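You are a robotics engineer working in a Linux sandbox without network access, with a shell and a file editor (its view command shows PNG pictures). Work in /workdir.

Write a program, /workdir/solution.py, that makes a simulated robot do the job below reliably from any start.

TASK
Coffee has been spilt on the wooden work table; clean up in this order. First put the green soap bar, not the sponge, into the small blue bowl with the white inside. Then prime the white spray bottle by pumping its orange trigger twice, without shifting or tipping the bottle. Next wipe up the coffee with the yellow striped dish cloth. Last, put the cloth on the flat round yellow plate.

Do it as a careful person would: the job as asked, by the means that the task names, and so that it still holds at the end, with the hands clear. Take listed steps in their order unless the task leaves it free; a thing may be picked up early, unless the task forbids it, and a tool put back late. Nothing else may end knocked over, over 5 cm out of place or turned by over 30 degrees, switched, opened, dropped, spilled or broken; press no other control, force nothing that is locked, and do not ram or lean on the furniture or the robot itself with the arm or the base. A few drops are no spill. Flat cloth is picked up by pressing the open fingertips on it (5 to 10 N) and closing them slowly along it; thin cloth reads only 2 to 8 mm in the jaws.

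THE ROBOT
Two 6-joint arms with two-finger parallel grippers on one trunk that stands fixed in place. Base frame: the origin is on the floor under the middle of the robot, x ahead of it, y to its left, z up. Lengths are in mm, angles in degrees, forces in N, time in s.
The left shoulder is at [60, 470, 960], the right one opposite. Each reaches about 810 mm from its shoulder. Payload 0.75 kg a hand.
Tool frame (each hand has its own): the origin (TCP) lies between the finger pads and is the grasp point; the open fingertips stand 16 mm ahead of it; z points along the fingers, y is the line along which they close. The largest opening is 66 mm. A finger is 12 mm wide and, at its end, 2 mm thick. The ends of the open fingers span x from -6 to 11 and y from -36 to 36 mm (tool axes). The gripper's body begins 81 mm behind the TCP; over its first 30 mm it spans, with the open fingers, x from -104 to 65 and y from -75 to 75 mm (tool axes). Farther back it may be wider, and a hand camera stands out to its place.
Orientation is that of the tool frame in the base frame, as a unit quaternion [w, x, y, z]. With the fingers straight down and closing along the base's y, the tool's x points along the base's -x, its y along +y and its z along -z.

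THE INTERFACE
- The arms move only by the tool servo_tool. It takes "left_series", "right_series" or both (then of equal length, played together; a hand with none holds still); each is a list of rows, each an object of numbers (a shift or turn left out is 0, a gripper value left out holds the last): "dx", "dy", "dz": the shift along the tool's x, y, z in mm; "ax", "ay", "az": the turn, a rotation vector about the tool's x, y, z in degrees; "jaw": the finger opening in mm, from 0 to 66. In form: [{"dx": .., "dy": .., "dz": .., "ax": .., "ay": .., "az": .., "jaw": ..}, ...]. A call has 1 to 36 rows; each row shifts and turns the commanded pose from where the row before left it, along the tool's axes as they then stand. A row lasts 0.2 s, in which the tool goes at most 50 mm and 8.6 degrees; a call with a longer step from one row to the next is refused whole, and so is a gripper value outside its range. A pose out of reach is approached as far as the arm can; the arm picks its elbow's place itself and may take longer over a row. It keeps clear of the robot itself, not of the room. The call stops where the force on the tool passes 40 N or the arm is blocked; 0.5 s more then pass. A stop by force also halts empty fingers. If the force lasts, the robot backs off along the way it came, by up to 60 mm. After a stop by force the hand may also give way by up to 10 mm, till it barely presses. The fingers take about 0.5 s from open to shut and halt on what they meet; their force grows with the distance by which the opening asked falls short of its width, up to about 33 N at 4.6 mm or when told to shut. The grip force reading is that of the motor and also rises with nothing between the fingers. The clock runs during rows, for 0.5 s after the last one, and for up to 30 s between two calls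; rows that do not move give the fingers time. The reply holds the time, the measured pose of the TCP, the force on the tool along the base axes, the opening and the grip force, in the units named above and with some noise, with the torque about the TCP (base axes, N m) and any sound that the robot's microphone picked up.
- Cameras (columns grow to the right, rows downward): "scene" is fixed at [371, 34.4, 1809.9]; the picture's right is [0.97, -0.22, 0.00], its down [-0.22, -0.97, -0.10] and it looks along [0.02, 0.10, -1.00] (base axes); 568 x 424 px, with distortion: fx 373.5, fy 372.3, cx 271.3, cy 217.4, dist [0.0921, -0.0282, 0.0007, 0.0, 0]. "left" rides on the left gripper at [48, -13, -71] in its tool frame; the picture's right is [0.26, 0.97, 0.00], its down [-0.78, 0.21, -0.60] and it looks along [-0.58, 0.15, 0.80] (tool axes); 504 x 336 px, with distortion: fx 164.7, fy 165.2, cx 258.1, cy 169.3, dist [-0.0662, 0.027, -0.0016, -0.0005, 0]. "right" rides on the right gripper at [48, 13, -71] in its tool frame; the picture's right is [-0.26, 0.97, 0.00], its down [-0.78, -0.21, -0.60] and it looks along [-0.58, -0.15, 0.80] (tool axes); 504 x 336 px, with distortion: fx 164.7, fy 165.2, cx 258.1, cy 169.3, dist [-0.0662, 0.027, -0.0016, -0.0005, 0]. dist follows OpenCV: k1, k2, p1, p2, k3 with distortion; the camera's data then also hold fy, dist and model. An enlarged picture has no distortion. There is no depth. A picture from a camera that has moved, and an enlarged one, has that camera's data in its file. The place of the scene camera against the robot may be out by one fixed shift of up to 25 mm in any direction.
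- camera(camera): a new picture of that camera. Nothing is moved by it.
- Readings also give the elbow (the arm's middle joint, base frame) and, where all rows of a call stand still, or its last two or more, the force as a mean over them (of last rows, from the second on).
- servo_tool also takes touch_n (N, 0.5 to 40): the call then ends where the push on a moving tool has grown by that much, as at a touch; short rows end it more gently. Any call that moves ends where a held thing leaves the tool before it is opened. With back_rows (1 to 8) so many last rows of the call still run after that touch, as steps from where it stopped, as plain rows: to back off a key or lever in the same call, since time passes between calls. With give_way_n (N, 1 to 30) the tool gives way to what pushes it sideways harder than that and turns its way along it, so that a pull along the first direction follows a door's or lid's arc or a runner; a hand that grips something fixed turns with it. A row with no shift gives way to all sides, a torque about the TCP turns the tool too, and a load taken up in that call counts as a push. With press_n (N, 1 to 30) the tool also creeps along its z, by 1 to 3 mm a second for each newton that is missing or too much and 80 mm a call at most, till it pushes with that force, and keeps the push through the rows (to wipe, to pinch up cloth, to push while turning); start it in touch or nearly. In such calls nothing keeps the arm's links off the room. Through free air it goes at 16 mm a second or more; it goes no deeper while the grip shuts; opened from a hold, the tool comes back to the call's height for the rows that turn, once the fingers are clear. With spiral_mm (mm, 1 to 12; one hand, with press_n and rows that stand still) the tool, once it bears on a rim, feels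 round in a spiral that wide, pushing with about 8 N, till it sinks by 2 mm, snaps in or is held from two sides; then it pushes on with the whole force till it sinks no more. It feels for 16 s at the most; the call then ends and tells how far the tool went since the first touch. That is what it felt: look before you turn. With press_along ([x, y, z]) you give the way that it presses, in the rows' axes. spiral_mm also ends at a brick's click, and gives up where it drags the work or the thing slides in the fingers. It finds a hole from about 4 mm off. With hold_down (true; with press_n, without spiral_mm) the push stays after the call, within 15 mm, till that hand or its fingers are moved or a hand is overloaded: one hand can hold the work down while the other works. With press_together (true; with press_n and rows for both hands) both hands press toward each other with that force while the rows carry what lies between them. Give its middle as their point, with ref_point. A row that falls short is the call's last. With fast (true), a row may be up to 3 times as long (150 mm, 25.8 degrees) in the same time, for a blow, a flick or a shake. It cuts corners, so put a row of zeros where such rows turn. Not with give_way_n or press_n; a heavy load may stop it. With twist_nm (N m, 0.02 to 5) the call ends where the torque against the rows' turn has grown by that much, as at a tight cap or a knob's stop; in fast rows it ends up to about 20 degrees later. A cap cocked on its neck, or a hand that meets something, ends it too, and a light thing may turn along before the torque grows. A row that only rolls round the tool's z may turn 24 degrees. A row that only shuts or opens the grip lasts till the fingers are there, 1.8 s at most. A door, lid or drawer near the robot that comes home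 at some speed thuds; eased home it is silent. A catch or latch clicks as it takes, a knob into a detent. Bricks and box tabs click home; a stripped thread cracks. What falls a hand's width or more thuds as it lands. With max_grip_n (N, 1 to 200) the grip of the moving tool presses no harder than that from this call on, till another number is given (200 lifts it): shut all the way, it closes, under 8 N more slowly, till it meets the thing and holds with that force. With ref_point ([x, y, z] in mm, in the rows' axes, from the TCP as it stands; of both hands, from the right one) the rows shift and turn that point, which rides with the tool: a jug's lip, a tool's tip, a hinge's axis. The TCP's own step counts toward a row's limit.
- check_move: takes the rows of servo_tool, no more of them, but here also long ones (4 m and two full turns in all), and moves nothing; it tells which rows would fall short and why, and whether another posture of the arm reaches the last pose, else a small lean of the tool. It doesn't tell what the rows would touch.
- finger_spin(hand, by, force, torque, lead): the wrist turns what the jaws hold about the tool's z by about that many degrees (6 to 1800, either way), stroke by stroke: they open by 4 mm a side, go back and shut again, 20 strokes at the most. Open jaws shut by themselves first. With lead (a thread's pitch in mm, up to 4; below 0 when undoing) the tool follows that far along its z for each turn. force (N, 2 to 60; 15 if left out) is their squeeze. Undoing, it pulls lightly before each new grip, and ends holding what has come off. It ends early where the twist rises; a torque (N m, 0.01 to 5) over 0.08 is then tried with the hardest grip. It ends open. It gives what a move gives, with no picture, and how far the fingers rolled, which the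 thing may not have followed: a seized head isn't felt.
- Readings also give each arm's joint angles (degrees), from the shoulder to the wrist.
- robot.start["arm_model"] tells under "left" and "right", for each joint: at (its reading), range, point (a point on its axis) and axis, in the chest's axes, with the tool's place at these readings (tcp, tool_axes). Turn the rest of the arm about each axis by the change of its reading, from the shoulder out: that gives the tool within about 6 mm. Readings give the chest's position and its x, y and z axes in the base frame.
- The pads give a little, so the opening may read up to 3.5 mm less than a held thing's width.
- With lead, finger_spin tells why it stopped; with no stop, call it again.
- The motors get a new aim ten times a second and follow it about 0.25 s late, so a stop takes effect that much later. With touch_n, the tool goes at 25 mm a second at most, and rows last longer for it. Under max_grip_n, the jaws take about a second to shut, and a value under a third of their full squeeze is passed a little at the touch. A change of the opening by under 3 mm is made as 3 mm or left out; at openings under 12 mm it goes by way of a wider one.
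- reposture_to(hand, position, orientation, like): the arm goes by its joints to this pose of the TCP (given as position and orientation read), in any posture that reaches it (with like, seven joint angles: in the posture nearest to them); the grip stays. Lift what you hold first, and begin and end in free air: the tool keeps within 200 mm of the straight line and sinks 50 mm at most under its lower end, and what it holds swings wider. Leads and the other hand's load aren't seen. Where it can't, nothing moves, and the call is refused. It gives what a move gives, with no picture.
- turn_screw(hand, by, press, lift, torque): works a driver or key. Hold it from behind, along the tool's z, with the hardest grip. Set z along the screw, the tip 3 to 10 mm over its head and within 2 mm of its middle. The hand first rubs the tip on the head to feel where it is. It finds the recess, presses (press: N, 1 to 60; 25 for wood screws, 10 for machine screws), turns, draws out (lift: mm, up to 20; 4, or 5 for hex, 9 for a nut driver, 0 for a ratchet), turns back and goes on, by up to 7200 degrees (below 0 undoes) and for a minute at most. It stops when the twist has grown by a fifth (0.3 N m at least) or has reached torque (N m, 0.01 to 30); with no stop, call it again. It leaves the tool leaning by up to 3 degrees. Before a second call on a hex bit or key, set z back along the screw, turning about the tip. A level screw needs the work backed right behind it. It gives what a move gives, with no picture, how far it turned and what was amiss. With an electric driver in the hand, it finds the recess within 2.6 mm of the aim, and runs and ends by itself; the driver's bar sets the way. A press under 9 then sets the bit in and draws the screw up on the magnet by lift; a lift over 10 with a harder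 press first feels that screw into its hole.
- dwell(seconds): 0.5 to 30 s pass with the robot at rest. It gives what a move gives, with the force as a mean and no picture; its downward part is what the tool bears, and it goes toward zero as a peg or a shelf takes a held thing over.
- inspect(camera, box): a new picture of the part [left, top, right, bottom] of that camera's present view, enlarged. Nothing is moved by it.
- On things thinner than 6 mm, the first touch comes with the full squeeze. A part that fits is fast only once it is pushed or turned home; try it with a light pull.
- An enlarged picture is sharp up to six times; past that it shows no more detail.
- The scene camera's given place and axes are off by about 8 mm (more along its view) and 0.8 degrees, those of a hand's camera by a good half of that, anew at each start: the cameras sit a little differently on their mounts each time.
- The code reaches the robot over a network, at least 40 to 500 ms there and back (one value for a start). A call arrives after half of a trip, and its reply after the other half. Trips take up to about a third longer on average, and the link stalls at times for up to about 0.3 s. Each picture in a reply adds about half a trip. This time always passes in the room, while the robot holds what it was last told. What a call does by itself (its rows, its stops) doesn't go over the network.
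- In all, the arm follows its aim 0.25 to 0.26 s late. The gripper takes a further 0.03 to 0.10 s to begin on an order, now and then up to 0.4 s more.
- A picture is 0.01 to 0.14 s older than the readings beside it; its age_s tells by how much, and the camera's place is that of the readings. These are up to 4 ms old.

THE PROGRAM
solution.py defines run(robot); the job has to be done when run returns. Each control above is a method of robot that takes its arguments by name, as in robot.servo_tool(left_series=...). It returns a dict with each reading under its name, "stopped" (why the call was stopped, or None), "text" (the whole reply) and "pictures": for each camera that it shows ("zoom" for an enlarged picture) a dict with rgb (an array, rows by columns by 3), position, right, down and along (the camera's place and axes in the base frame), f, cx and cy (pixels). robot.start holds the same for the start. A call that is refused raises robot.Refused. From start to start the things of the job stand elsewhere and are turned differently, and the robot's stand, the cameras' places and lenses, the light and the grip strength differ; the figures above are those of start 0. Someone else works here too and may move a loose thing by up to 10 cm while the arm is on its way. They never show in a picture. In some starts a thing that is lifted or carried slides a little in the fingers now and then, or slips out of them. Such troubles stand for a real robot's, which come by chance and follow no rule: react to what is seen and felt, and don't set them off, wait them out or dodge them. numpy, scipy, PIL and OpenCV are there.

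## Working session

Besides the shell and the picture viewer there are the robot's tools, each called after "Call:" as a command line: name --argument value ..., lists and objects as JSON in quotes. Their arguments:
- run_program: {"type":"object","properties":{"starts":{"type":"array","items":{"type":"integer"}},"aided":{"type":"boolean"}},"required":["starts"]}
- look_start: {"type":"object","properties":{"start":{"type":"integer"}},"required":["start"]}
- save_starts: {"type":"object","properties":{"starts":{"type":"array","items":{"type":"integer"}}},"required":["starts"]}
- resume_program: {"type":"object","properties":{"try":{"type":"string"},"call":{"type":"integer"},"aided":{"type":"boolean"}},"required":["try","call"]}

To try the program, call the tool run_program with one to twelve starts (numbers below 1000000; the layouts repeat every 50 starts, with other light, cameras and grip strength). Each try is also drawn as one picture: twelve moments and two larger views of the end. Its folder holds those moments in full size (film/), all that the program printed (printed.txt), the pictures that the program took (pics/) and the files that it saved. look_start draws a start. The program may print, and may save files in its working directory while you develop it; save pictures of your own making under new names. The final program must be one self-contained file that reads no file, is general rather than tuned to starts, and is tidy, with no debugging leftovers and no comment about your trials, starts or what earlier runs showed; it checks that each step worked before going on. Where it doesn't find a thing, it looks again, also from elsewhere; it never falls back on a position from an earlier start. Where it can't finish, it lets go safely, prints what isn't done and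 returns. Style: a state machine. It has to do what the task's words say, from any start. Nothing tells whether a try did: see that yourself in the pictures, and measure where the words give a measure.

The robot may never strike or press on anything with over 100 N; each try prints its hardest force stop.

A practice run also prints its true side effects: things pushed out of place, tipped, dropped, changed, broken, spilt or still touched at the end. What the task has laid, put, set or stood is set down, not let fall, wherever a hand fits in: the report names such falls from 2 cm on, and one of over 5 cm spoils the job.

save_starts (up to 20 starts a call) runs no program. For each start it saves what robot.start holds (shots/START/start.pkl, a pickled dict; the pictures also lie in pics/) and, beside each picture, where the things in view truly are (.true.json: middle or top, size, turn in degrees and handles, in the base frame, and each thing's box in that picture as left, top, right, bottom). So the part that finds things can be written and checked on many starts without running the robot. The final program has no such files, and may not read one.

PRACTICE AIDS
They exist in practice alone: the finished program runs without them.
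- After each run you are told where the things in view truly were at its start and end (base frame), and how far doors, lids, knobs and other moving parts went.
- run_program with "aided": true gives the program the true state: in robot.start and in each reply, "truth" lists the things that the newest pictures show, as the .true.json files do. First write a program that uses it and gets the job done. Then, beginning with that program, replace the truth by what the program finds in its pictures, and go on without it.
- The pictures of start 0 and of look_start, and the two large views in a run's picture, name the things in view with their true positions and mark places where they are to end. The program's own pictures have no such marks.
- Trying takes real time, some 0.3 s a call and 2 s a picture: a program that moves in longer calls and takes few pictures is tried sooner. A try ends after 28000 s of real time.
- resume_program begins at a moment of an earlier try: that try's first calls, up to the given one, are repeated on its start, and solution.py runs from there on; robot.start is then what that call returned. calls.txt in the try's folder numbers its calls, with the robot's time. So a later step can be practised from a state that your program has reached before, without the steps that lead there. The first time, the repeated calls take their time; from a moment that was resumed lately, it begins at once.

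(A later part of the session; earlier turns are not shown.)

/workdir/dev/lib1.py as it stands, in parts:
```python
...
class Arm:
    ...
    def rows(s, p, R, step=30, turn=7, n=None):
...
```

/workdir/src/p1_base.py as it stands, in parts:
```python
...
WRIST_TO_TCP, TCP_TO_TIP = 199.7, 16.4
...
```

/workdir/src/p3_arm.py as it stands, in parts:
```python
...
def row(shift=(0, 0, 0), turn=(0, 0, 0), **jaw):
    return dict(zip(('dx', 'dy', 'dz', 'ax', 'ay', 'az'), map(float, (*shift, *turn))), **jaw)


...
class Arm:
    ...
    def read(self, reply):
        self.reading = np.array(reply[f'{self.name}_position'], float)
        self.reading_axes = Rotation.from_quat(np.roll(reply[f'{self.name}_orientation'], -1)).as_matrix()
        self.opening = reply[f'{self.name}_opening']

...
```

Call:
run_program --starts '[32,28,25,33,18,5]' --aided true

```text
start 32: the program ran to its end; ended at 223 s after 134 calls; force stops 0; side effects: none; picture: runs/023_start32/film.png
truly, at the start (base frame, mm): olive oil soap bar middle [570.0, 270.0, 884.0], turned -90.0 degrees; grater bowl top [479.0, 58.0, 867.0], turned -7.0 degrees; spray bottle trigger middle [640.0, 31.0, 1085.0], turned to -0.0 degrees (shut 0.0, open 20.0); dish cloth middle [560.0, -217.0, 862.0], its own corners [[448.0, -167.0, 861.0], [449.0, -168.0, 863.0], [664.0, -163.0, 863.0], [666.0, -162.0, 861.0]], 54% lying open; side plate middle [570.0, 270.0, 869.0], turned -90.0 degrees; green olive middle [524.0, 700.0, 876.0], turned 32.0 degrees; green olive middle [543.0, 673.0, 876.0], turned -25.0 degrees; green olive middle [551.0, 713.0, 876.0], turned 83.0 degrees; green olive middle [567.0, 736.0, 876.0], turned -61.0 degrees; green olive middle [564.0, 689.0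, 876.0], turned -47.0 degrees; olive dish middle [560.0, 700.0, 875.0], turned 90.0 degrees; green olive middle [590.0, 693.0, 876.0], turned 70.0 degrees; green olive middle [592.0, 720.0, 876.0], turned 102.0 degrees; bean beaker middle [540.0, 920.0, 903.0], turned 90.0 degrees; small blue bowl middle [479.0, 58.0, 891.0], turned -7.0 degrees; almond dish middle [560.0, 500.0, 877.0], turned 90.0 degrees
truly, at the end (base frame, mm): olive oil soap bar middle [483.0, 51.0, 906.0], turned -61.0 degrees; grater bowl top [480.0, 57.0, 867.0], turned -7.0 degrees; spray bottle trigger middle [644.0, 26.0, 1085.0], turned to -0.0 degrees (shut 0.0, open 20.0); dish cloth middle [535.0, 272.0, 883.0], its own corners [[496.0, 273.0, 875.0], [519.0, 212.0, 878.0], [523.0, 310.0, 873.0], [538.0, 321.0, 869.0]], 18% lying open; side plate middle [570.0, 270.0, 869.0], turned -90.0 degrees; small blue bowl middle [480.0, 57.0, 891.0], turned -7.0 degrees
truly, parts that move: spray bottle trigger turns from 0 (shut) to 20 (open) degrees: -0 at the start, -0 to 20 on the way, -0 at the end; almond cracker lever turns from -75 (shut) to 3 (open) degrees: -75 at the start, -75 to -75 on the way, -75 at the end; work table middle drawer slides from 0 (shut) to 340 (open) mm: 0 at the start, 0 to 0 on the way, 0 at the end; work table right drawer slides from 0 (shut) to 340 (open) mm: 0 at the start, 0 to 0 on the way, 0 at the end; citrus press ram slides from 0 (shut) to 75 (open) mm: -0 at the start, -0 to -0 on the way, -0 at the end; citrus press lever turns from 0 (shut) to 100 (open) degrees: -0 at the start, -0 to -0 on the way, -0 at the end
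All done.

start 28: the program ran to its end; ended at 357 s after 177 calls; force stops 0; side effects: none; picture: runs/023_start28/film.png
truly, at the start (base frame, mm): olive oil soap bar middle [470.0, 270.0, 884.0], turned -90.0 degrees; grater bowl top [387.0, 56.0, 867.0], turned 172.0 degrees; spray bottle trigger middle [540.0, 31.0, 1085.0], turned to -0.0 degrees (shut 0.0, open 20.0); dish cloth middle [460.0, -217.0, 862.0], its own corners [[348.0, -167.0, 861.0], [349.0, -168.0, 863.0], [564.0, -163.0, 863.0], [566.0, -161.0, 861.0]], 54% lying open; side plate middle [470.0, 270.0, 869.0], turned -90.0 degrees; small blue bowl middle [387.0, 56.0, 891.0], turned 172.0 degrees; spray bottle middle [540.0, 67.0, 995.0], turned 90.0 degrees; almond middle [447.0, 466.0, 875.0], turned 64.0 degrees; almond middle [415.0, 483.0, 875.0], turned 95.0 degrees; almond middle [480.0, 467.0, 875.0], turned 74.0 degrees; almond middle [422.0, 512.0, 875.0], turned -21.0 degrees; work table right drawer middle [540.0, 45.0, 731.0], slid to 0.0 (shut 0.0, open 340.0); almond dish middle [460.0, 500.0, 877.0], turned 90.0 degrees; almond middle [459.0, 509.0, 875.0], turned -54.0 degrees; almond cracker lever middle [740.0, 242.0, 1104.0], turned to -75.0 degrees (shut -75.0, open 3.0); almond middle [492.0, 516.0, 875.0], turned 12.0 degrees
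truly, at the end (base frame, mm): olive oil soap bar middle [390.0, 52.0, 914.0], turned -65.0 degrees; spray bottle trigger middle [546.0, 27.0, 1085.0], turned to -0.0 degrees (shut 0.0, open 20.0); dish cloth middle [459.0, 281.0, 880.0], its own corners [[437.0, 212.0, 872.0], [455.0, 193.0, 880.0], [383.0, 304.0, 880.0], [417.0, 316.0, 879.0]], 31% lying open; side plate middle [470.0, 270.0, 869.0], turned -90.0 degrees; small blue bowl middle [390.0, 52.0, 891.0], turned 177.0 degrees; almond middle [415.0, 483.0, 875.0], turned 95.0 degrees; almond middle [447.0, 466.0, 875.0], turned 64.0 degrees; almond middle [422.0, 512.0, 875.0], turned -21.0 degrees; spray bottle middle [543.0, 64.0, 995.0], turned 94.0 degrees; almond middle [480.0, 467.0, 875.0], turned 74.0 degrees; almond dish middle [460.0, 500.0, 877.0], turned 90.0 degrees; almond middle [459.0, 509.0, 875.0], turned -54.0 degrees; almond middle [440.0, 543.0, 875.0], turned -145.0 degrees; almond middle [492.0, 516.0, 875.0], turned 12.0 degrees
truly, parts that move: spray bottle trigger turns from 0 (shut) to 20 (open) degrees: -0 at the start, -0 to 20 on the way, -0 at the end; work table right drawer slides from 0 (shut) to 340 (open) mm: 0 at the start, 0 to 0 on the way, 0 at the end; almond cracker lever turns from -75 (shut) to 3 (open) degrees: -75 at the start, -75 to -75 on the way, -75 at the end; citrus press ram slides from 0 (shut) to 75 (open) mm: -0 at the start, -0 to -0 on the way, -0 at the end; citrus press lever turns from 0 (shut) to 100 (open) degrees: -0 at the start, -0 to -0 on the way, -0 at the end; work table middle drawer slides from 0 (shut) to 340 (open) mm: 0 at the start, 0 to 0 on the way, 0 at the end
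take_cloth: stopped in row 13 (right hand): the held thing left the tool; the commanded pose is now the measured one
take_cloth: stopped in row 12 (right hand): the held thing left the tool; the commanded pose is now the measured one
All done.

start 25: the program ran to its end; ended at 306 s after 151 calls; force stops 0; side effects: none; picture: runs/023_start25/film.png
truly, at the start (base frame, mm): olive oil soap bar middle [520.0, 320.0, 884.0], turned -90.0 degrees; grater bowl top [426.0, 91.0, 867.0], turned -179.0 degrees; spray bottle trigger middle [590.0, 81.0, 1085.0], turned to -0.0 degrees (shut 0.0, open 20.0); dish cloth middle [510.0, -167.0, 862.0], its own corners [[398.0, -117.0, 861.0], [399.0, -118.0, 863.0], [614.0, -113.0, 863.0], [616.0, -111.0, 861.0]], 54% lying open; side plate middle [520.0, 320.0, 869.0], turned -90.0 degrees; green olive middle [473.0, 750.0, 876.0], turned 32.0 degrees; green olive middle [493.0, 723.0, 876.0], turned -25.0 degrees; green olive middle [501.0, 763.0, 876.0], turned 83.0 degrees; green olive middle [514.0, 739.0, 876.0], turned -47.0 degrees; olive dish middle [510.0, 750.0, 875.0], turned 90.0 degrees; green olive middle [517.0, 786.0, 876.0], turned -61.0 degrees; green olive middle [540.0, 743.0, 876.0], turned 70.0 degrees; green olive middle [542.0, 770.0, 876.0], turned 102.0 degrees; almond middle [490.0, 593.0, 875.0], turned -145.0 degrees; small blue bowl middle [426.0, 91.0, 891.0], turned -179.0 degrees; almond middle [472.0, 562.0, 875.0], turned -21.0 degrees
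truly, at the end (base frame, mm): olive oil soap bar middle [431.0, 82.0, 906.0], turned -64.0 degrees; spray bottle trigger middle [591.0, 74.0, 1085.0], turned to -0.0 degrees (shut 0.0, open 20.0); dish cloth middle [519.0, 322.0, 880.0], its own corners [[487.0, 268.0, 873.0], [489.0, 270.0, 870.0], [455.0, 312.0, 873.0], [468.0, 333.0, 869.0]], 26% lying open; side plate middle [520.0, 320.0, 869.0], turned -90.0 degrees; small blue bowl middle [425.0, 90.0, 891.0], turned -178.0 degrees; tomato jar middle [486.0, -439.0, 902.0], turned -87.0 degrees
truly, parts that move: spray bottle trigger turns from 0 (shut) to 20 (open) degrees: -0 at the start, -0 to 20 on the way, -0 at the end; almond cracker lever turns from -75 (shut) to 3 (open) degrees: -75 at the start, -75 to -75 on the way, -75 at the end; work table right drawer slides from 0 (shut) to 340 (open) mm: 0 at the start, 0 to 0 on the way, 0 at the end; citrus press ram slides from 0 (shut) to 75 (open) mm: -0 at the start, -0 to -0 on the way, -0 at the end
take_soap: stopped in row 5 (left hand): the held thing left the tool; the commanded pose is now the measured one
All done.

start 33: the program ran to its end; ended at 251 s after 137 calls; force stops 0; side effects: none; picture: runs/023_start33/film.png
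truly, at the start (base frame, mm): olive oil soap bar middle [570.0, 370.0, 884.0], turned -90.0 degrees; grater bowl top [487.0, 193.0, 867.0], turned -5.0 degrees; spray bottle trigger middle [640.0, 131.0, 1085.0], turned to -0.0 degrees (shut 0.0, open 20.0); dish cloth middle [560.0, -117.0, 862.0], its own corners [[448.0, -67.0, 861.0], [449.0, -68.0, 863.0], [664.0, -63.0, 863.0], [666.0, -62.0, 861.0]], 54% lying open; side plate middle [570.0, 370.0, 869.0], turned -90.0 degrees; small blue bowl middle [487.0, 193.0, 891.0], turned -5.0 degrees; almond middle [522.0, 612.0, 875.0], turned -21.0 degrees; almond middle [515.0, 583.0, 875.0], turned 95.0 degrees; green olive middle [524.0, 800.0, 876.0], turned 32.0 degrees; almond middle [540.0, 643.0, 875.0], turned -145.0 degrees; green olive middle [543.0, 773.0, 876.0], turned -25.0 degrees; spray bottle middle [640.0, 167.0, 995.0], turned 90.0 degrees; almond middle [559.0, 609.0, 875.0], turned -54.0 degrees; almond middle [547.0, 566.0, 875.0], turned 64.0 degrees; green olive middle [551.0, 813.0, 876.0], turned 83.0 degrees; almond dish middle [560.0, 600.0, 877.0], turned 90.0 degrees
truly, at the end (base frame, mm): olive oil soap bar middle [488.0, 190.0, 908.0], turned -48.0 degrees; grater bowl top [488.0, 190.0, 867.0], turned -10.0 degrees; spray bottle trigger middle [639.0, 127.0, 1085.0], turned to -0.0 degrees (shut 0.0, open 20.0); dish cloth middle [576.0, 352.0, 883.0], its own corners [[562.0, 322.0, 870.0], [577.0, 286.0, 880.0], [520.0, 378.0, 869.0], [528.0, 410.0, 871.0]], 25% lying open; side plate middle [570.0, 370.0, 869.0], turned -90.0 degrees; small blue bowl middle [488.0, 190.0, 891.0], turned -10.0 degrees; tomato jar middle [536.0, -389.0, 902.0], turned -87.0 degrees
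truly, parts that move: spray bottle trigger turns from 0 (shut) to 20 (open) degrees: -0 at the start, -0 to 20 on the way, -0 at the end; work table right drawer slides from 0 (shut) to 340 (open) mm: 0 at the start, 0 to 0 on the way, 0 at the end; almond cracker lever turns from -75 (shut) to 3 (open) degrees: -75 at the start, -75 to -75 on the way, -75 at the end; citrus press ram slides from 0 (shut) to 75 (open) mm: -0 at the start, -0 to -0 on the way, -0 at the end; clock pendulum turns from -14 (shut) to 14 (open) degrees: 0 at the start, 0 to 0 on the way, 0 at the end; citrus press lever turns from 0 (shut) to 100 (open) degrees: -0 at the start, -0 to -0 on the way, -0 at the end
All done.

start 18: the program ran to its end; ended at 205 s after 126 calls; force stops 0; side effects: none; picture: runs/023_start18/film.png
truly, at the start (base frame, mm): olive oil soap bar middle [470.0, 370.0, 884.0], turned -90.0 degrees; grater bowl top [423.0, 189.0, 867.0], turned 6.0 degrees; spray bottle trigger middle [540.0, 131.0, 1085.0], turned to -0.0 degrees (shut 0.0, open 20.0); dish cloth middle [460.0, -117.0, 862.0], its own corners [[348.0, -67.0, 861.0], [349.0, -68.0, 863.0], [564.0, -63.0, 863.0], [566.0, -61.0, 861.0]], 54% lying open; side plate middle [470.0, 370.0, 869.0], turned -90.0 degrees; small blue bowl middle [423.0, 189.0, 891.0], turned 6.0 degrees; spray bottle middle [540.0, 167.0, 995.0], turned 90.0 degrees; almond middle [415.0, 583.0, 875.0], turned 95.0 degrees; almond middle [422.0, 612.0, 875.0], turned -21.0 degrees; almond dish middle [460.0, 600.0, 877.0], turned 90.0 degrees; almond middle [492.0, 616.0, 875.0], turned 12.0 degrees; almond middle [440.0, 643.0, 875.0], turned -145.0 degrees; almond cracker lever middle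 [740.0, 342.0, 1104.0], turned to -75.0 degrees (shut -75.0, open 3.0); almond middle [479.0, 643.0, 875.0], turned -180.0 degrees; work table right drawer middle [540.0, 145.0, 731.0], slid to 0.0 (shut 0.0, open 340.0); sponge middle [720.0, 190.0, 876.0]
truly, at the end (base frame, mm): olive oil soap bar middle [423.0, 189.0, 914.0], turned -53.0 degrees; spray bottle trigger middle [541.0, 125.0, 1085.0], turned to -0.0 degrees (shut 0.0, open 20.0); dish cloth middle [478.0, 378.0, 880.0], its own corners [[472.0, 333.0, 869.0], [477.0, 320.0, 871.0], [417.0, 386.0, 870.0], [445.0, 410.0, 869.0]], 22% lying open; side plate middle [470.0, 370.0, 869.0], turned -90.0 degrees; small blue bowl middle [423.0, 189.0, 891.0], turned 6.0 degrees; tomato jar middle [436.0, -389.0, 902.0], turned -87.0 degrees; spray bottle middle [541.0, 161.0, 995.0], turned 90.0 degrees
truly, parts that move: spray bottle trigger turns from 0 (shut) to 20 (open) degrees: -0 at the start, -0 to 20 on the way, -0 at the end; almond cracker lever turns from -75 (shut) to 3 (open) degrees: -75 at the start, -75 to -75 on the way, -75 at the end; work table right drawer slides from 0 (shut) to 340 (open) mm: 0 at the start, 0 to 0 on the way, 0 at the end; citrus press ram slides from 0 (shut) to 75 (open) mm: -0 at the start, -0 to -0 on the way, -0 at the end; citrus press lever turns from 0 (shut) to 100 (open) degrees: -0 at the start, -0 to -0 on the way, -0 at the end; clock pendulum turns from -14 (shut) to 14 (open) degrees: 0 at the start, 0 to 0 on the way, 0 at the end
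All done.

start 5: the program ran to its end; ended at 215 s after 130 calls; force stops 0; side effects: none; picture: runs/023_start5/film.png
truly, at the start (base frame, mm): olive oil soap bar middle [470.0, 270.0, 884.0], turned -90.0 degrees; grater bowl top [422.0, 89.0, 867.0], turned -9.0 degrees; spray bottle trigger middle [540.0, 31.0, 1085.0], turned to -0.0 degrees (shut 0.0, open 20.0); dish cloth middle [460.0, -217.0, 862.0], its own corners [[348.0, -167.0, 861.0], [349.0, -168.0, 863.0], [564.0, -163.0, 863.0], [566.0, -161.0, 861.0]], 54% lying open; side plate middle [470.0, 270.0, 869.0], turned -90.0 degrees; green olive middle [423.0, 700.0, 876.0], turned 32.0 degrees; green olive middle [451.0, 713.0, 876.0], turned 83.0 degrees; green olive middle [443.0, 673.0, 876.0], turned -25.0 degrees; green olive middle [467.0, 736.0, 876.0], turned -61.0 degrees; green olive middle [464.0, 689.0, 876.0], turned -47.0 degrees; olive dish middle [460.0, 700.0, 875.0], turned 90.0 degrees; green olive middle [492.0, 720.0, 876.0], turned 102.0 degrees; green olive middle [490.0, 693.0, 876.0], turned 70.0 degrees; bean beaker middle [440.0, 920.0, 903.0], turned 90.0 degrees; small blue bowl middle [422.0, 89.0, 891.0], turned -9.0 degrees; almond middle [440.0, 543.0, 875.0], turned -145.0 degrees
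truly, at the end (base frame, mm): olive oil soap bar middle [422.0, 90.0, 913.0], turned -59.0 degrees; spray bottle trigger middle [545.0, 25.0, 1085.0], turned to -0.0 degrees (shut 0.0, open 20.0); dish cloth middle [451.0, 264.0, 882.0], its own corners [[423.0, 225.0, 874.0], [424.0, 182.0, 879.0], [408.0, 344.0, 882.0], [409.0, 287.0, 873.0]], 28% lying open; side plate middle [470.0, 270.0, 869.0], turned -90.0 degrees; small blue bowl middle [423.0, 89.0, 891.0], turned -10.0 degrees; almond middle [415.0, 483.0, 875.0], turned 95.0 degrees; almond middle [447.0, 466.0, 875.0], turned 64.0 degrees; spray bottle middle [542.0, 62.0, 995.0], turned 95.0 degrees; almond middle [422.0, 512.0, 875.0], turned -21.0 degrees; almond middle [480.0, 468.0, 875.0], turned 74.0 degrees; almond dish middle [460.0, 500.0, 877.0], turned 90.0 degrees; almond middle [459.0, 509.0, 875.0], turned -54.0 degrees; almond middle [440.0, 543.0, 875.0], turned -145.0 degrees
truly, parts that move: spray bottle trigger turns from 0 (shut) to 20 (open) degrees: -0 at the start, -0 to 20 on the way, -0 at the end; work table right drawer slides from 0 (shut) to 340 (open) mm: 0 at the start, 0 to 0 on the way, 0 at the end; almond cracker lever turns from -75 (shut) to 3 (open) degrees: -75 at the start, -75 to -75 on the way, -75 at the end; citrus press ram slides from 0 (shut) to 75 (open) mm: -0 at the start, -0 to -0 on the way, -0 at the end; citrus press lever turns from 0 (shut) to 100 (open) degrees: -0 at the start, -0 to -0 on the way, -0 at the end
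All done.
```

```bash
cd /workdir && grep -v "truth\|bottle \[" runs/023_start28/log.txt | grep -A75 "take_cloth/travel" | grep -v "find_plate\|find_bowl\|find_bottle\|find_soap" | cut -c1-170 | sed -n 1,75p
```

```text
 134.2 #66 r take_cloth/travel/move P=[ 389.1 -216.5  982.8] e=[-5.4 -2.5 -0.3] F=[-10. -10.  -2.] q=[ 46   2 107 -21  56  55] j=66.0 
 134.2    look v12  shift=[-10.9   5.6   2. ] twist=[-1.2  0.   3.3] P=[ 378.2 -210.9  984.8] level=2.8 mount=[ 51.4  14.7 -75. ] 1.00 white=[222. 211. 202.]
 138.2 #68 r take_cloth/trim P=[ 415.4 -211.3  939. ] e=[-5.5  0.2  0.9] F=[-11.  -8.  -0.] q=[ 42  10 105 -23  49  52] j=66.0 
 138.2    look v13  shift=[-10.2   4.1   2.1] twist=[-1.2 -0.2  3.4] P=[ 416.1 -212.8  939.1] level=0.6 mount=[ 51.4  14.7 -75. ] 1.00 white=[211.  195.5 160. ]
 141.6 #70 r take_cloth/trim P=[ 430.1 -212.3  920.3] e=[-1.6  1.9  6.1] F=[1. 2. 6.] q=[ 41  13 105 -25  46  52] j=66.0 
 141.6    look v14  shift=[-10.2   4.    1.8] twist=[-1.  -0.1  3.6] P=[ 430.1 -212.4  920. ] level=0.0 mount=[ 51.4  14.7 -75. ] 1.00 white=[221. 205. 166.]
 144.6 #72 r take_cloth/trim P=[ 431.4 -213.5  904.9] e=[-1.4  2.4  6.8] F=[2. 3. 8.] q=[ 41  14 106 -25  44  53] j=66.0 
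 144.6    scene v15
 144.6    look v16  shift=[-10.2   3.7   1.1] twist=[-1.1 -0.2  3.5] P=[ 431.4 -213.8  904.2] level=0.3 mount=[ 51.4  14.7 -75. ] 1.00 white=[201. 187. 151.]
 148.2 #75 r take_cloth/trim P=[ 439.4 -217.7  888.1] e=[-5.1 -1.3  2. ] F=[-12.  -9.   1.] q=[ 40  17 105 -24  43  52] j=66.0 
 149.6 #76 r take_cloth/touch_down/move_by P=[ 440.4 -217.1  886.3] e=[-4.1 -0.7  3.2] F=[-12.  -9.   2.] q=[ 40  18 105 -24  42  52] j=66.0 
 151.0 #77 r take_cloth/touch_down/move_by P=[ 441.3 -216.1  884.3] e=[-3.2  0.3  4.2] F=[-8. -5.  2.] q=[ 40  18 105 -25  42  52] j=66.0 
 152.4 #78 r take_cloth/touch_down/move_by P=[ 442.6 -215.5  882.3] e=[-1.9  0.9  5.2] F=[-6. -3.  5.] q=[ 39  18 105 -25  42  53] j=66.0 
 153.8 #79 r take_cloth/touch_down/move_by P=[ 443.5 -215.1  882. ] e=[-1.   1.3  7.9] F=[-6. -4.  6.] q=[ 39  18 105 -25  41  53] j=66.0 
 155.2 #80 r take_cloth/touch_down/move_by P=[ 444.9 -214.1  881.6] e=[ 0.4  2.3 10.5] F=[-4. -2.  9.] q=[ 39  18 105 -25  41  53] j=66.0 
 156.6 #81 r take_cloth/touch_down/move_by P=[ 446.6 -213.2  881.9] e=[ 2.1  3.2 13.8] F=[ 0.  1. 11.] q=[ 39  19 105 -26  40  54] j=66.0 
 158.1 #82 r take_cloth/touch_down/move_by P=[ 448.1 -212.6  881.6] e=[ 3.6  3.8 16.5] F=[ 0.  2. 16.] q=[ 39  19 105 -26  40  54] j=66.0 
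 159.5 #83 r take_cloth/touch_down/move_by P=[ 449.2 -211.8  881.6] e=[ 4.7  4.6 19.5] F=[ 2.  3. 19.] q=[ 39  19 105 -27  39  54] j=66.0 
 160.9 #84 r take_cloth/touch_down/move_by P=[ 449.9 -211.4  881.5] e=[ 5.4  5.  22.4] F=[-3. -2. 21.] q=[ 40  19 105 -27  39  54] j=66.0 
 167.3 #85 r take_cloth/set_jaw P=[ 451.9 -211.2  881.7] e=[0. 0. 0.] F=[2. 3. 3.] q=[ 39  19 105 -27  38  55] j=10.9 STOP stopped in row 13 (right hand): the held thing 
 169.0 #86 l recover/set_jaw P=[ 173.4  236.  1019. ] e=[ 3.4  1.  -1. ] F=[-2.  2. -1.] q=[ 64 -16 114   0  82  -2] j=65.7 
 171.2 #87 r recover/set_jaw P=[ 451.6 -210.7  881.8] e=[-0.3  0.5  0.1] F=[0. 1. 1.] q=[ 39  19 105 -27  38  54] j=65.3 
 173.4 #88 r recover/park/move_by P=[ 423.8 -213.1  989.3] e=[ -1.4  -0.8 -10.6] F=[  0.  -1. -10.] q=[ 42   7  98 -21  57  47] j=65.3 
 176.6 #89 r recover/park/travel/move P=[ 173.1 -234.5 1018.7] e=[ 3.1  0.5 -1.3] F=[ 7. 11.  3.] q=[ 63 -18 116  -2  81  -5] j=65.3 
 176.6    scene v17
 176.6    find_cloth [ 458.7 -212.9  868. ] n=5602 depth=52 []
 182.1 #91 r take_cloth/travel/move P=[ 397.3 -211.5  988.5] e=[-5.2  0.5  5.4] F=[-12. -10.  -2.] q=[ 44   4 102 -21  58  50] j=65.3 
 182.1    look v18  shift=[-10.9   5.4   2.4] twist=[-1.2 -0.2  3.2] P=[ 396.6 -209.8  989.8] level=-0.0 mount=[ 51.4  14.7 -75. ] 1.00 white=[224. 213. 204.]
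 185.8 #93 r take_cloth/trim P=[ 429.5 -210.8  940.8] e=[0.7 1.7 8.4] F=[1. 2. 7.] q=[ 41  11 103 -22  49  50] j=65.3 
 185.8    look v19  shift=[-10.    3.9   1.9] twist=[-1.2 -0.2  3.3] P=[ 430.4 -212.3  940.3] level=0.9 mount=[ 51.4  14.7 -75. ] 1.00 white=[216. 200. 162.]
 189.2 #95 r take_cloth/trim P=[ 434.2 -212.2  914.7] e=[0.8 1.5 8.1] F=[2. 2. 7.] q=[ 41  14 104 -25  46  53] j=65.3 
 189.2    look v20  shift=[-10.    4.    1.7] twist=[-1.1 -0.1  3.4] P=[ 434.2 -212.1  914.5] level=-0.2 mount=[ 51.4  14.7 -75. ] 1.00 white=[222. 207. 170.]
 192.4 #97 r take_cloth/trim P=[ 438.4 -212.5  902.3] e=[-0.1  1.   6.1] F=[-4. -0.  6.] q=[ 40  16 104 -24  44  52] j=65.3 
 192.4    scene v21
 192.4    look v22  shift=[-9.9  4.   1.8] twist=[-1.  -0.2  3.5] P=[ 438.5 -212.5  902.4] level=-0.1 mount=[ 51.4  14.7 -75. ] 1.00 white=[232. 215. 175.]
 196.2 #100 r take_cloth/trim P=[ 448.8 -213.6  889.8] e=[-2.4 -0.6  3. ] F=[-13.  -8.   2.] q=[ 39  18 103 -24  43  51] j=65.3 
 197.6 #101 r take_cloth/touch_down/move_by P=[ 449.7 -212.3  888. ] e=[-1.5  0.7  4.2] F=[-6. -4.  4.] q=[ 39  19 103 -24  42  51] j=65.3 
 199.0 #102 r take_cloth/touch_down/move_by P=[ 450.9 -211.2  887.5] e=[-0.3  1.8  6.7] F=[-1.  0.  6.] q=[ 39  19 103 -24  42  52] j=65.3 
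 200.4 #103 r take_cloth/touch_down/move_by P=[ 451.5 -211.1  884.9] e=[0.3 1.9 7.1] F=[1. 1. 7.] q=[ 39  19 103 -25  42  52] j=65.3 
 201.8 #104 r take_cloth/touch_down/move_by P=[ 451.7 -211.1  882.7] e=[0.5 1.9 7.9] F=[2. 3. 8.] q=[ 39  19 103 -25  41  52] j=65.3 
 203.1 #105 r take_cloth/touch_down/move_by P=[ 452.7 -210.7  882.5] e=[ 1.5  2.3 10.7] F=[-1.  2. 10.] q=[ 39  20 103 -25  41  53] j=65.3 
 204.5 #106 r take_cloth/touch_down/move_by P=[ 453.4 -210.2  882.3] e=[ 2.2  2.8 13.5] F=[-2.  0. 12.] q=[ 39  20 103 -26  40  53] j=65.3 
 205.8 #107 r take_cloth/touch_down/move_by P=[ 454.5 -209.5  882.2] e=[ 3.3  3.5 16.4] F=[-2. -0. 14.] q=[ 39  20 103 -26  40  53] j=65.3 
 207.2 #108 r take_cloth/touch_down/move_by P=[ 455.9 -209.   882.2] e=[ 4.7  4.  19.4] F=[ 0.  3. 18.] q=[ 39  20 103 -26  39  53] j=65.7 
 208.6 #109 r take_cloth/touch_down/move_by P=[ 456.8 -208.6  882.1] e=[ 5.6  4.4 22.3] F=[-0.  2. 20.] q=[ 39  20 103 -27  39  53] j=65.7 
 214.6 #110 r take_cloth/set_jaw P=[ 459.  -209.8  882.3] e=[0. 0. 0.] F=[2. 1. 2.] q=[ 39  20 103 -27  39  54] j=15.8 STOP stopped in row 12 (right hand): the held thing
 216.4 #111 l recover/set_jaw P=[ 173.7  235.9 1019.1] e=[ 3.7  0.9 -0.9] F=[-0. -1. -0.] q=[ 64 -16 114   0  82  -2] j=65.7 
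 218.5 #112 r recover/set_jaw P=[ 458.7 -208.8  882.6] e=[-0.3  1.   0.3] F=[-0.  2.  1.] q=[ 39  20 103 -27  39  53] j=65.3 
 220.7 #113 r recover/park/move_by P=[ 432.2 -213.   985.5] e=[ -0.2  -2.  -14.2] F=[ -0.  -2. -10.] q=[ 41   9  98 -20  56  46] j=65.7 
 223.9 #114 r recover/park/travel/move P=[ 174.1 -234.7 1020.9] e=[4.1 0.3 0.9] F=[ 8. 12.  3.] q=[ 63 -18 116  -2  82  -5] j=65.7 
 223.9    scene v23
 223.9    find_cloth [ 464.5 -212.7  868. ] n=5596 depth=52 []
 229.2 #116 r take_cloth/travel/move P=[ 405.8 -212.3  987. ] e=[-2.7 -0.3  3.9] F=[-11. -10.  -3.] q=[ 43   5 102 -21  57  49] j=65.7 
 229.2    look v24  shift=[-10.1   5.5   2.6] twist=[-1.3 -0.2  3.3] P=[ 405.6 -210.8  987.8] level=0.4 mount=[ 51.4  14.7 -75. ] 1.00 white=[209.  197.  188.5]
 233.0 #118 r take_cloth/trim P=[ 432.3 -209.5  943.2] e=[0.  2.1 9.3] F=[2. 3. 7.] q=[ 41  12 102 -23  49  50] j=65.7 
 233.0    look v25  shift=[-10.    3.9   2.2] twist=[-1.2 -0.1  3.4] P=[ 432.4 -211.1  942.8] level=0.5 mount=[ 51.4  14.7 -75. ] 1.00 white=[226. 210. 172.]
 236.4 #120 r take_cloth/trim P=[ 441.4 -211.3  914.8] e=[1.3 2.9 9. ] F=[1. 3. 7.] q=[ 40  15 103 -24  46  51] j=65.7 
 236.4    look v26  shift=[-9.9  3.6  1.3] twist=[-0.9 -0.1  3.5] P=[ 441.5 -211.6  913.9] level=0.1 mount=[ 51.4  14.7 -75. ] 1.00 white=[213. 198. 163.]
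 239.6 #122 r take_cloth/trim P=[ 445.9 -213.1  901. ] e=[1.9 1.8 5.8] F=[-2. -1.  4.] q=[ 40  17 103 -24  44  51] j=65.7 
 239.6    scene v27
 239.6    look v28  shift=[-9.5  3.6  1.6] twist=[-1.1 -0.1  3.4] P=[ 446.3 -213.1  901.3] level=-0.2 mount=[ 51.4  14.7 -75. ] 1.00 white=[209. 194. 162.]
 243.3 #125 r take_cloth/trim P=[ 453.6 -213.9  890.1] e=[-1.6 -0.1  3. ] F=[-12.  -9.   2.] q=[ 39  19 102 -24  44  51] j=65.7 
 244.7 #126 r take_cloth/touch_down/move_by P=[ 454.7 -213.1  887.8] e=[-0.5  0.7  3.7] F=[-8. -6.  3.] q=[ 39  19 102 -24  43  51] j=65.7 
 246.1 #127 r take_cloth/touch_down/move_by P=[ 456.  -212.3  887.5] e=[0.8 1.5 6.4] F=[-3. -2.  4.] q=[ 39  20 102 -24  43  51] j=65.7 
 247.5 #128 r take_cloth/touch_down/move_by P=[ 457.  -211.8  885.1] e=[1.8 2.  7. ] F=[0. 0. 5.] q=[ 39  20 102 -25  42  52] j=65.7 
 248.8 #129 r take_cloth/touch_down/move_by P=[ 457.3 -211.4  883.2] e=[2.1 2.4 8.1] F=[3. 4. 7.] q=[ 39  20 102 -25  42  52] j=65.7 
 250.4 #130 r take_cloth/touch_down/move_by P=[ 457.8 -211.4  882.3] e=[ 2.6  2.4 10.2] F=[2. 2. 8.] q=[ 39  20 102 -25  41  52] j=65.7 
 251.8 #131 r take_cloth/touch_down/move_by P=[ 458.6 -210.7  882.1] e=[ 3.4  3.1 13. ] F=[ 3.  3. 11.] q=[ 39  20 102 -26  41  53] j=65.7 
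 253.1 #132 r take_cloth/touch_down/move_by P=[ 459.1 -210.5  882. ] e=[ 3.9  3.3 15.9] F=[ 0.  1. 14.] q=[ 39  20 102 -26  40  53] j=65.7 
 254.4 #133 r take_cloth/touch_down/move_by P=[ 460.1 -209.9  882. ] e=[ 4.9  3.9 18.9] F=[-1.  0. 17.] q=[ 39  20 102 -26  40  53] j=65.7 
 255.8 #134 r take_cloth/touch_down/move_by P=[ 461.1 -209.5  881.9] e=[ 5.9  4.3 21.8] F=[ 0.  2. 20.] q=[ 39  20 102 -27  40  53] j=65.7 
 265.6 #135 r take_cloth/set_jaw P=[ 463.3 -209.3  881.9] e=[ 8.1  4.5 21.8] F=[ 0.  1. 15.] q=[ 38  20 102 -26  39  53] j=4.3 
 269.1 #136 r wipe/slide/move P=[ 467.3 -123.1  880.2] e=[ 2.  -3.2  7. ] F=[-13. -12.   2.] q=[40 25 96 -2 29 -3] j=3.3 
 272.1 #137 r wipe/slide/move P=[456.  -43.7 879.4] e=[ 3.1 -3.8  8.8] F=[-4. -6.  6.] q=[46 29 96 -4  9  0] j=3.3 
 275.0 #138 r wipe/slide/move P=[ 463.  -111.6  879.5] e=[-2.3  8.3  6.3] F=[-7. -2.  1.] q=[41 26 95 -1 28 -3] j=3.3 
```

View /workdir/runs/023_start28/film.png

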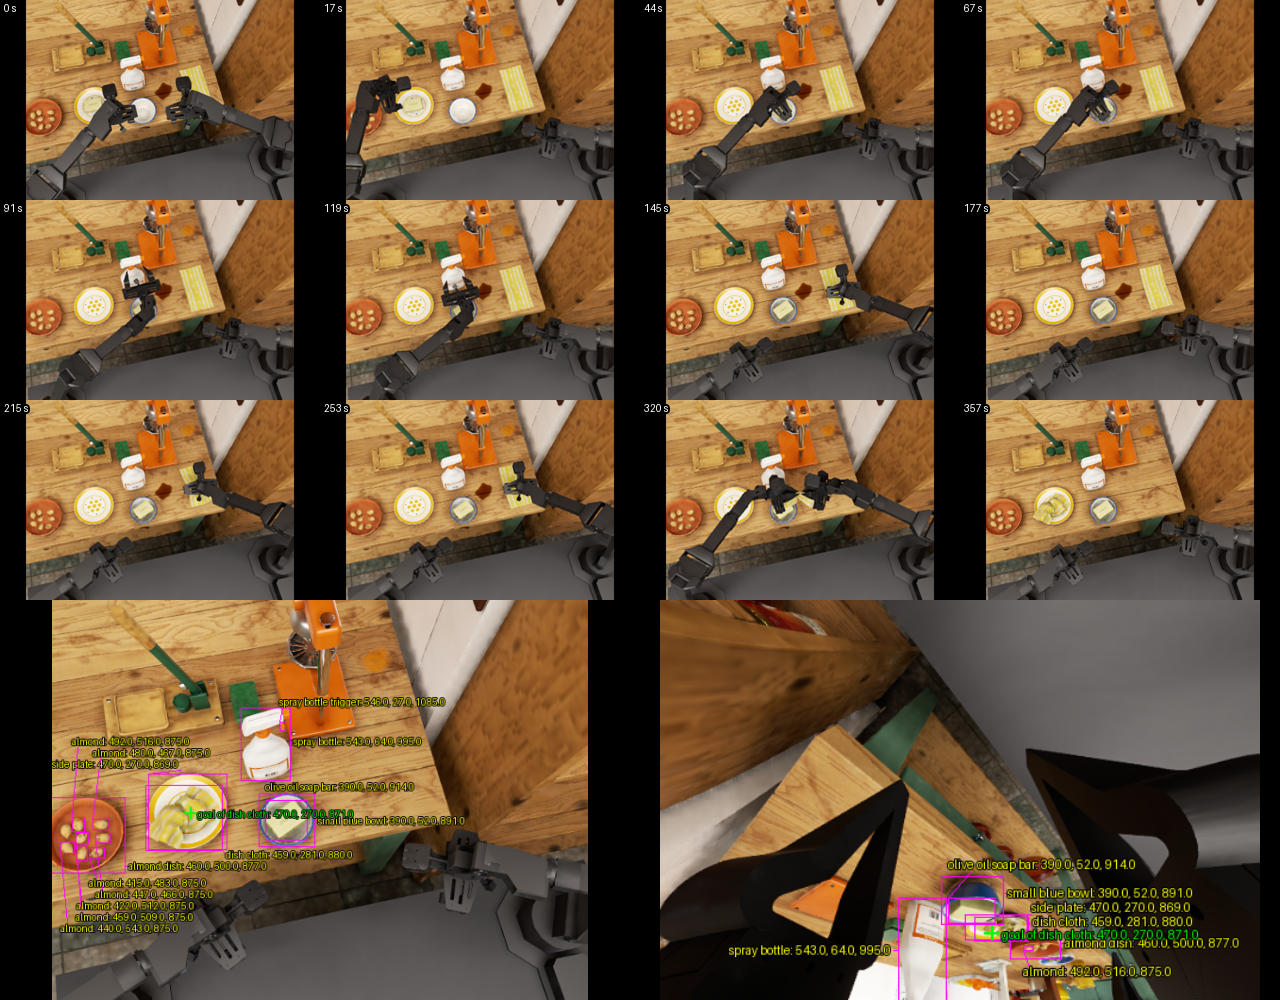

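```bash
cd /workdir && for s in 18 25 5; do echo == $s; grep -B1 "prime" runs/023_start$s/log.txt | grep -v "truth\|^--" | tail -26 | head -20 | sed 's/ F=.*\] j=/ j=/' | paste - - | cut -c1-230 | sed 's/  */ /g'; grep " fit " runs/023_start$s/log.txt; done
```

```text
== 18
 69.5 bottle [540.0, 131.0, 1085.0]// -0.0 [540.0, 167.0, 995.0]/90.0/0 	 69.5 #47 l prime/trim P=[ 524.7 152.2 1073.6] e=[-2.4 0.3 1.3] j=66.0 
 70.5 bottle [540.0, 131.0, 1085.0]// -0.0 [540.0, 167.0, 995.0]/90.0/0 	 70.5 #48 l prime/trim P=[ 530.8 153.3 1068.8] e=[-2.5 0.6 -0.4] j=66.0 
 71.5 bottle [540.0, 131.0, 1085.0]// -0.0 [540.0, 167.0, 995.0]/90.0/0 	 71.5 #49 l prime/trim P=[ 536.1 152.1 1069.4] e=[-2. -0.5 -0.1] j=66.0 
 73.5 bottle [540.0, 142.0, 1087.0]// 20.0 [540.0, 168.0, 996.0]/90.0/1 	 73.5 #50 l prime/pump P=[ 537.7 162.1 1068.9] e=[ 0.1 0.5 -1.1] j=47.2 heard=click
 76.1 bottle [541.0, 127.0, 1085.0]// -0.0 [541.0, 164.0, 995.0]/90.0/0 	 76.1 #51 l prime/pump P=[ 537.4 152.3 1067.9] e=[-0.8 -0.3 -1.6] j=66.0 
 78.4 bottle [540.0, 140.0, 1087.0]// 20.0 [540.0, 165.0, 996.0]/91.0/2 	 78.4 #52 l prime/pump P=[ 538. 160.3 1067.9] e=[ 0.3 -1.3 -2.1] j=46.7 heard=click
 80.8 bottle [540.0, 127.0, 1086.0]// -0.0 [540.0, 163.0, 995.0]/91.0/1 	 80.8 #53 l prime/pump P=[ 538. 152. 1068.] e=[-0.3 -0.6 -1.5] j=66.0 
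 81.8 bottle [541.0, 125.0, 1085.0]// -0.0 [541.0, 161.0, 995.0]/90.0/0 	 81.8 #54 l prime/back_out/trim P=[ 536.8 152. 1056.2] e=[-1.5 -0.6 -4.3] j=65.9 
 82.8 bottle [541.0, 125.0, 1085.0]// -0.0 [541.0, 161.0, 995.0]/90.0/0 	 82.8 #55 l prime/back_out/trim P=[ 537.8 152.4 1054.8] e=[-1.7 -0.2 -1.5] j=65.9 
 83.8 bottle [541.0, 125.0, 1085.0]// -0.0 [541.0, 161.0, 995.0]/90.0/0 	 83.8 #56 l prime/back_out/trim P=[ 540.2 157.9 1042.1] e=[ 1. -3.3 -6.4] j=65.9 
== 25
 135.9 bottle [590.0, 81.0, 1085.0]// -0.0 [590.0, 117.0, 995.0]/90.0/0 	 135.9 #70 l prime/trim P=[ 599.5 112.7 1074.2] e=[-3. 0.9 2.6] j=66.1 
 137.3 bottle [590.0, 81.0, 1085.0]// -0.0 [590.0, 117.0, 995.0]/90.0/0 	 137.3 #71 l prime/trim P=[ 604.6 113.3 1072. ] e=[-3. 1.4 2. ] j=66.1 
 138.6 bottle [590.0, 81.0, 1085.0]// -0.0 [590.0, 117.0, 995.0]/90.0/0 	 138.6 #72 l prime/trim P=[ 609.7 111.4 1071.4] e=[-2.6 -0.1 2.1] j=66.1 
 141.0 bottle [592.0, 92.0, 1087.0]// 20.0 [591.0, 118.0, 996.0]/91.0/1 	 141.0 #73 l prime/pump P=[ 611.7 121.3 1070.8] e=[-0.9 0.8 1.4] j=47.6 heard=click
 143.7 bottle [591.0, 79.0, 1086.0]// -0.0 [590.0, 115.0, 995.0]/91.0/0 	 143.7 #74 l prime/pump P=[ 610.9 112.5 1070.2] e=[-1.5 1. 1. ] j=66.1 
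 146.6 bottle [592.0, 91.0, 1088.0]// 20.0 [591.0, 116.0, 996.0]/92.0/2 	 146.6 #75 l prime/pump P=[ 612.1 120.9 1069.8] e=[-0.6 0.4 0.4] j=46.5 heard=click
 149.3 bottle [590.0, 78.0, 1086.0]// -0.0 [589.0, 113.0, 996.0]/92.0/1 	 149.3 #76 l prime/pump P=[ 610.9 112.2 1068.4] e=[-1.6 0.7 -0.8] j=66.1 
 150.7 bottle [592.0, 74.0, 1085.0]// -0.0 [590.0, 111.0, 995.0]/92.0/0 	 150.7 #77 l prime/back_out/trim P=[ 609.3 110.1 1062.7] e=[-3.2 -1.4 2.5] j=66.1 
 152.1 bottle [592.0, 74.0, 1085.0]// -0.0 [590.0, 111.0, 995.0]/92.0/0 	 152.1 #78 l prime/back_out/trim P=[ 611.2 111.8 1051.7] e=[-2.9 -1.8 1.8] j=66.1 
 153.5 bottle [592.0, 74.0, 1085.0]// -0.0 [590.0, 111.0, 995.0]/92.0/0 	 153.5 #79 l prime/back_out/trim P=[ 612.6 120.3 1039. ] e=[-1. -2.7 -6.6] j=66.1 
== 5
 77.6 bottle [540.0, 31.0, 1085.0]// -0.0 [540.0, 67.0, 995.0]/90.0/0 	 77.6 #48 l prime/trim P=[ 529.7 74.1 1068.5] e=[ -3.4 -1. -10.1] j=66.1 
 78.6 bottle [540.0, 31.0, 1085.0]// -0.0 [540.0, 67.0, 995.0]/90.0/0 	 78.6 #49 l prime/trim P=[ 536.8 74.6 1068.9] e=[-2.5 -1. -9.2] j=66.1 
 79.6 bottle [540.0, 31.0, 1085.0]// -0.0 [540.0, 67.0, 995.0]/90.0/0 	 79.6 #50 l prime/trim P=[ 541.3 75.4 1065.9] e=[ -1.9 -0.2 -10. ] j=66.1 
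 81.6 bottle [542.0, 42.0, 1087.0]// 20.0 [541.0, 69.0, 996.0]/93.0/1 	 81.6 #51 l prime/pump P=[ 543. 84.3 1065.3] e=[-0.2 -0.2 -9.7] j=46.5 heard=click
 84.0 bottle [543.0, 29.0, 1085.0]// -0.0 [541.0, 65.0, 995.0]/93.0/0 	 84.0 #52 l prime/pump P=[ 542.4 74.3 1064.5] e=[ -0.9 -1.3 -11.4] j=65.5 
 86.4 bottle [544.0, 40.0, 1087.0]// 20.0 [542.0, 67.0, 996.0]/95.0/1 	 86.4 #53 l prime/pump P=[ 543.5 82.4 1064. ] e=[ 0.2 -2.1 -11. ] j=45.8 heard=click
 88.8 bottle [543.0, 27.0, 1086.0]// -0.0 [541.0, 63.0, 995.0]/95.0/1 	 88.8 #54 l prime/pump P=[ 542.7 74.1 1063.5] e=[ -0.7 -1.5 -12.4] j=66.1 
 89.8 bottle [545.0, 25.0, 1085.0]// -0.0 [542.0, 62.0, 995.0]/95.0/0 	 89.8 #55 l prime/back_out/trim P=[ 540.9 74.3 1052.4] e=[ -2.5 -1.3 -14.5] j=66.1 
 90.9 bottle [545.0, 25.0, 1085.0]// -0.0 [542.0, 62.0, 995.0]/95.0/0 	 90.9 #56 l prime/back_out/trim P=[ 542.8 74.2 1051.6] e=[ -2.4 -1.2 -10.4] j=66.1 
 91.9 bottle [545.0, 25.0, 1085.0]// -0.0 [542.0, 62.0, 995.0]/95.0/0 	 91.9 #57 l prime/back_out/trim P=[ 545.1 82. 1034.3] e=[ -0.1 -2.3 -18.6] j=66.1 
```

```bash
cd /workdir && cat > dev/pumps.py <<'EOF'
import sys,re,glob,numpy as np
np.set_printoptions(precision=1, suppress=True, linewidth=200)
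for d in sorted(glob.glob('/workdir/runs/'+sys.argv[1]+'*')):
    L=open(d+'/log.txt').read().split('\n'); rows=[]
    for a,b in zip(L,L[1:]):
        if ' l prime/' in b and 'bottle' in a:
            vs=[np.array(eval(x)) for x in re.findall(r'\[[^\]]*\]',a)]
            P=np.array(re.search(r'P=\[([^\]]*)\]',b)[1].split(),float); m=re.search(r'\]/([-\d.]+)/(\d+)',a)
            rows.append((re.search(r'prime/(\S+)',b)[1],P,vs,re.search(r'j=(\S+)',b)[1],m and (m[1],m[2]),re.search(r'q=\[([^\]]*)\]',b)[1].split()))
    k=[i for i,r in enumerate(rows) if r[0]=='pump']
    if not k: continue
    r0=rows[k[0]-1]; f=rows[0]
    print(d[-11:],'q',' '.join(r0[5]),'pre',r0[2][0]-f[2][0],*[f"| {r[1][1]-r0[1][1]:.1f} j{r[3]} T{(r[2][0]-f[2][0])[:2]}{(r[2][1]-f[2][1])[:2] if len(r[2])>1 else ''}{r[4][1] if r[4] else ''}" for r in rows[k[0]:k[-1]+1]],'end',rows[-1][2][0]-f[2][0],rows[-1][4])
EOF
python3 dev/pumps.py 023
```

```text
023_start18 q 49 20 92 -91 50 -76 pre [0. 0. 0.] | 10.0 j47.2 T[ 0. 11.][0. 1.]1 | 0.2 j66.0 T[ 1. -4.][ 1. -3.]0 | 8.2 j46.7 T[0. 9.][ 0. -2.]2 | -0.1 j66.0 T[ 0. -4.][ 0. -4.]1 end [ 1. -6.  0.] ('90.0', '0')
023_start25 q 48 30 75 -83 44 -85 pre [0. 0. 0.] | 9.9 j47.6 T[ 2. 11.][1. 1.]1 | 1.1 j66.1 T[ 1. -2.][ 0. -2.]0 | 9.5 j46.5 T[ 2. 10.][ 1. -1.]2 | 0.8 j66.1 T[ 0. -3.][-1. -4.]1 end [ 1. -7.  0.] ('91.0', '0')
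023_start28 q 57 35 66 -80 60 -88 pre [0. 0. 0.] | 6.8 j48.2 T[1. 7.][ 1. -2.]1 | -0.2 j66.0 T[ 3. -3.][ 2. -2.]0 | 7.6 j48.8 T[3. 9.][ 2. -1.]2 | -0.9 j65.7 T[ 6. -4.][ 3. -3.]0 end [ 6. -4.  0.] ('94.0', '0')
023_start32 q 48 53 34 -68 54 -102 pre [0. 0. 0.] | 9.4 j48.1 T[1. 9.][1. 0.]1 | 0.2 j65.7 T[ 2. -2.][ 1. -1.]0 | 8.3 j45.6 T[3. 7.][ 2. -2.]1 | 0.5 j66.0 T[ 4. -5.][ 2. -4.]0 end [ 4. -5.  0.] ('93.0', '0')
023_start33 q 40 31 73 -84 38 -81 pre [0. 0. 0.] | 10.2 j46.4 T[ 1. 11.][0. 1.]1 | 0.1 j65.5 T[-2. -3.][-1. -2.]0 | 8.4 j46.0 T[-1.  9.][-1.  0.]1 | -0.8 j65.5 T[-1. -4.][-1. -3.]0 end [-1. -4.  0.] ('89.0', '0')
/023_start5 q 56 31 74 -84 52 -77 pre [0. 0. 0.] | 8.9 j46.5 T[ 2. 11.][1. 2.]1 | -1.1 j65.5 T[ 3. -2.][ 1. -2.]0 | 7.0 j45.8 T[4. 9.][2. 0.]1 | -1.3 j66.1 T[ 3. -4.][ 1. -4.]1 end [ 5. -6.  0.] ('95.0', '0')
```

```bash
cd /workdir && cat src/p1_base.py src/p2_vision.py src/p3_arm.py > solution.py && cat >> solution.py <<'EOF'

def run(robot):
    def T(r):
        d={t['name']:t for t in r['truth']}
        return np.array(d['spray bottle']['centre']), d['spray bottle'].get('tilt'), d['spray bottle']['yaw'], np.array(d['spray bottle trigger']['centre']), d['spray bottle trigger']['now']
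    def go(rows,**k): return robot.servo_tool(left_series=rows,**k)
    def swing(distance, jaw):
        return row((0, -distance, 0), (np.degrees(distance / WRIST_TO_TCP), 0, 0), jaw=jaw)
    r=go([row()]); 
    for total,grip in ((6.2,200),(4,200),(6.2,14),(4,14),(6.2,8)):
        b0=T(r); p0=np.array(r['left_position']); out=[]
        for c in range(2):
            s=total/6.2
            r=go([swing(1*s,60),swing(2.2*s,55),swing(2.2*s,50),swing(.8*s,45),swing(0,39),row(),row(),row()],max_grip_n=grip); b=T(r)
            out.append(f"| {r['left_position'][1]-p0[1]:.1f} j{r['left_opening']} f{r['left_finger_force']} {r.get('heard')} a{b[4]} T{(b[3]-b0[3])[1]} B{(b[0]-b0[0])[1]} t{b[1]}")
            r=go([swing(0,48),swing(0,52),swing(-.8*s,56),swing(-2.2*s,60),swing(-2.2*s,66),swing(-1*s,66),row(),row()]); b=T(r)
            out.append(f"> T{(b[3]-b0[3])[1]} B{(b[0]-b0[0])[:2]} t{b[1]} y{b[2]}")
        print(total,grip,*out)
        d=-(b[3]-b0[3])[1]
        if abs(d)>0.5: r=go([swing(-d,66),row(),row()])
EOF
```

```text
(no output)
```

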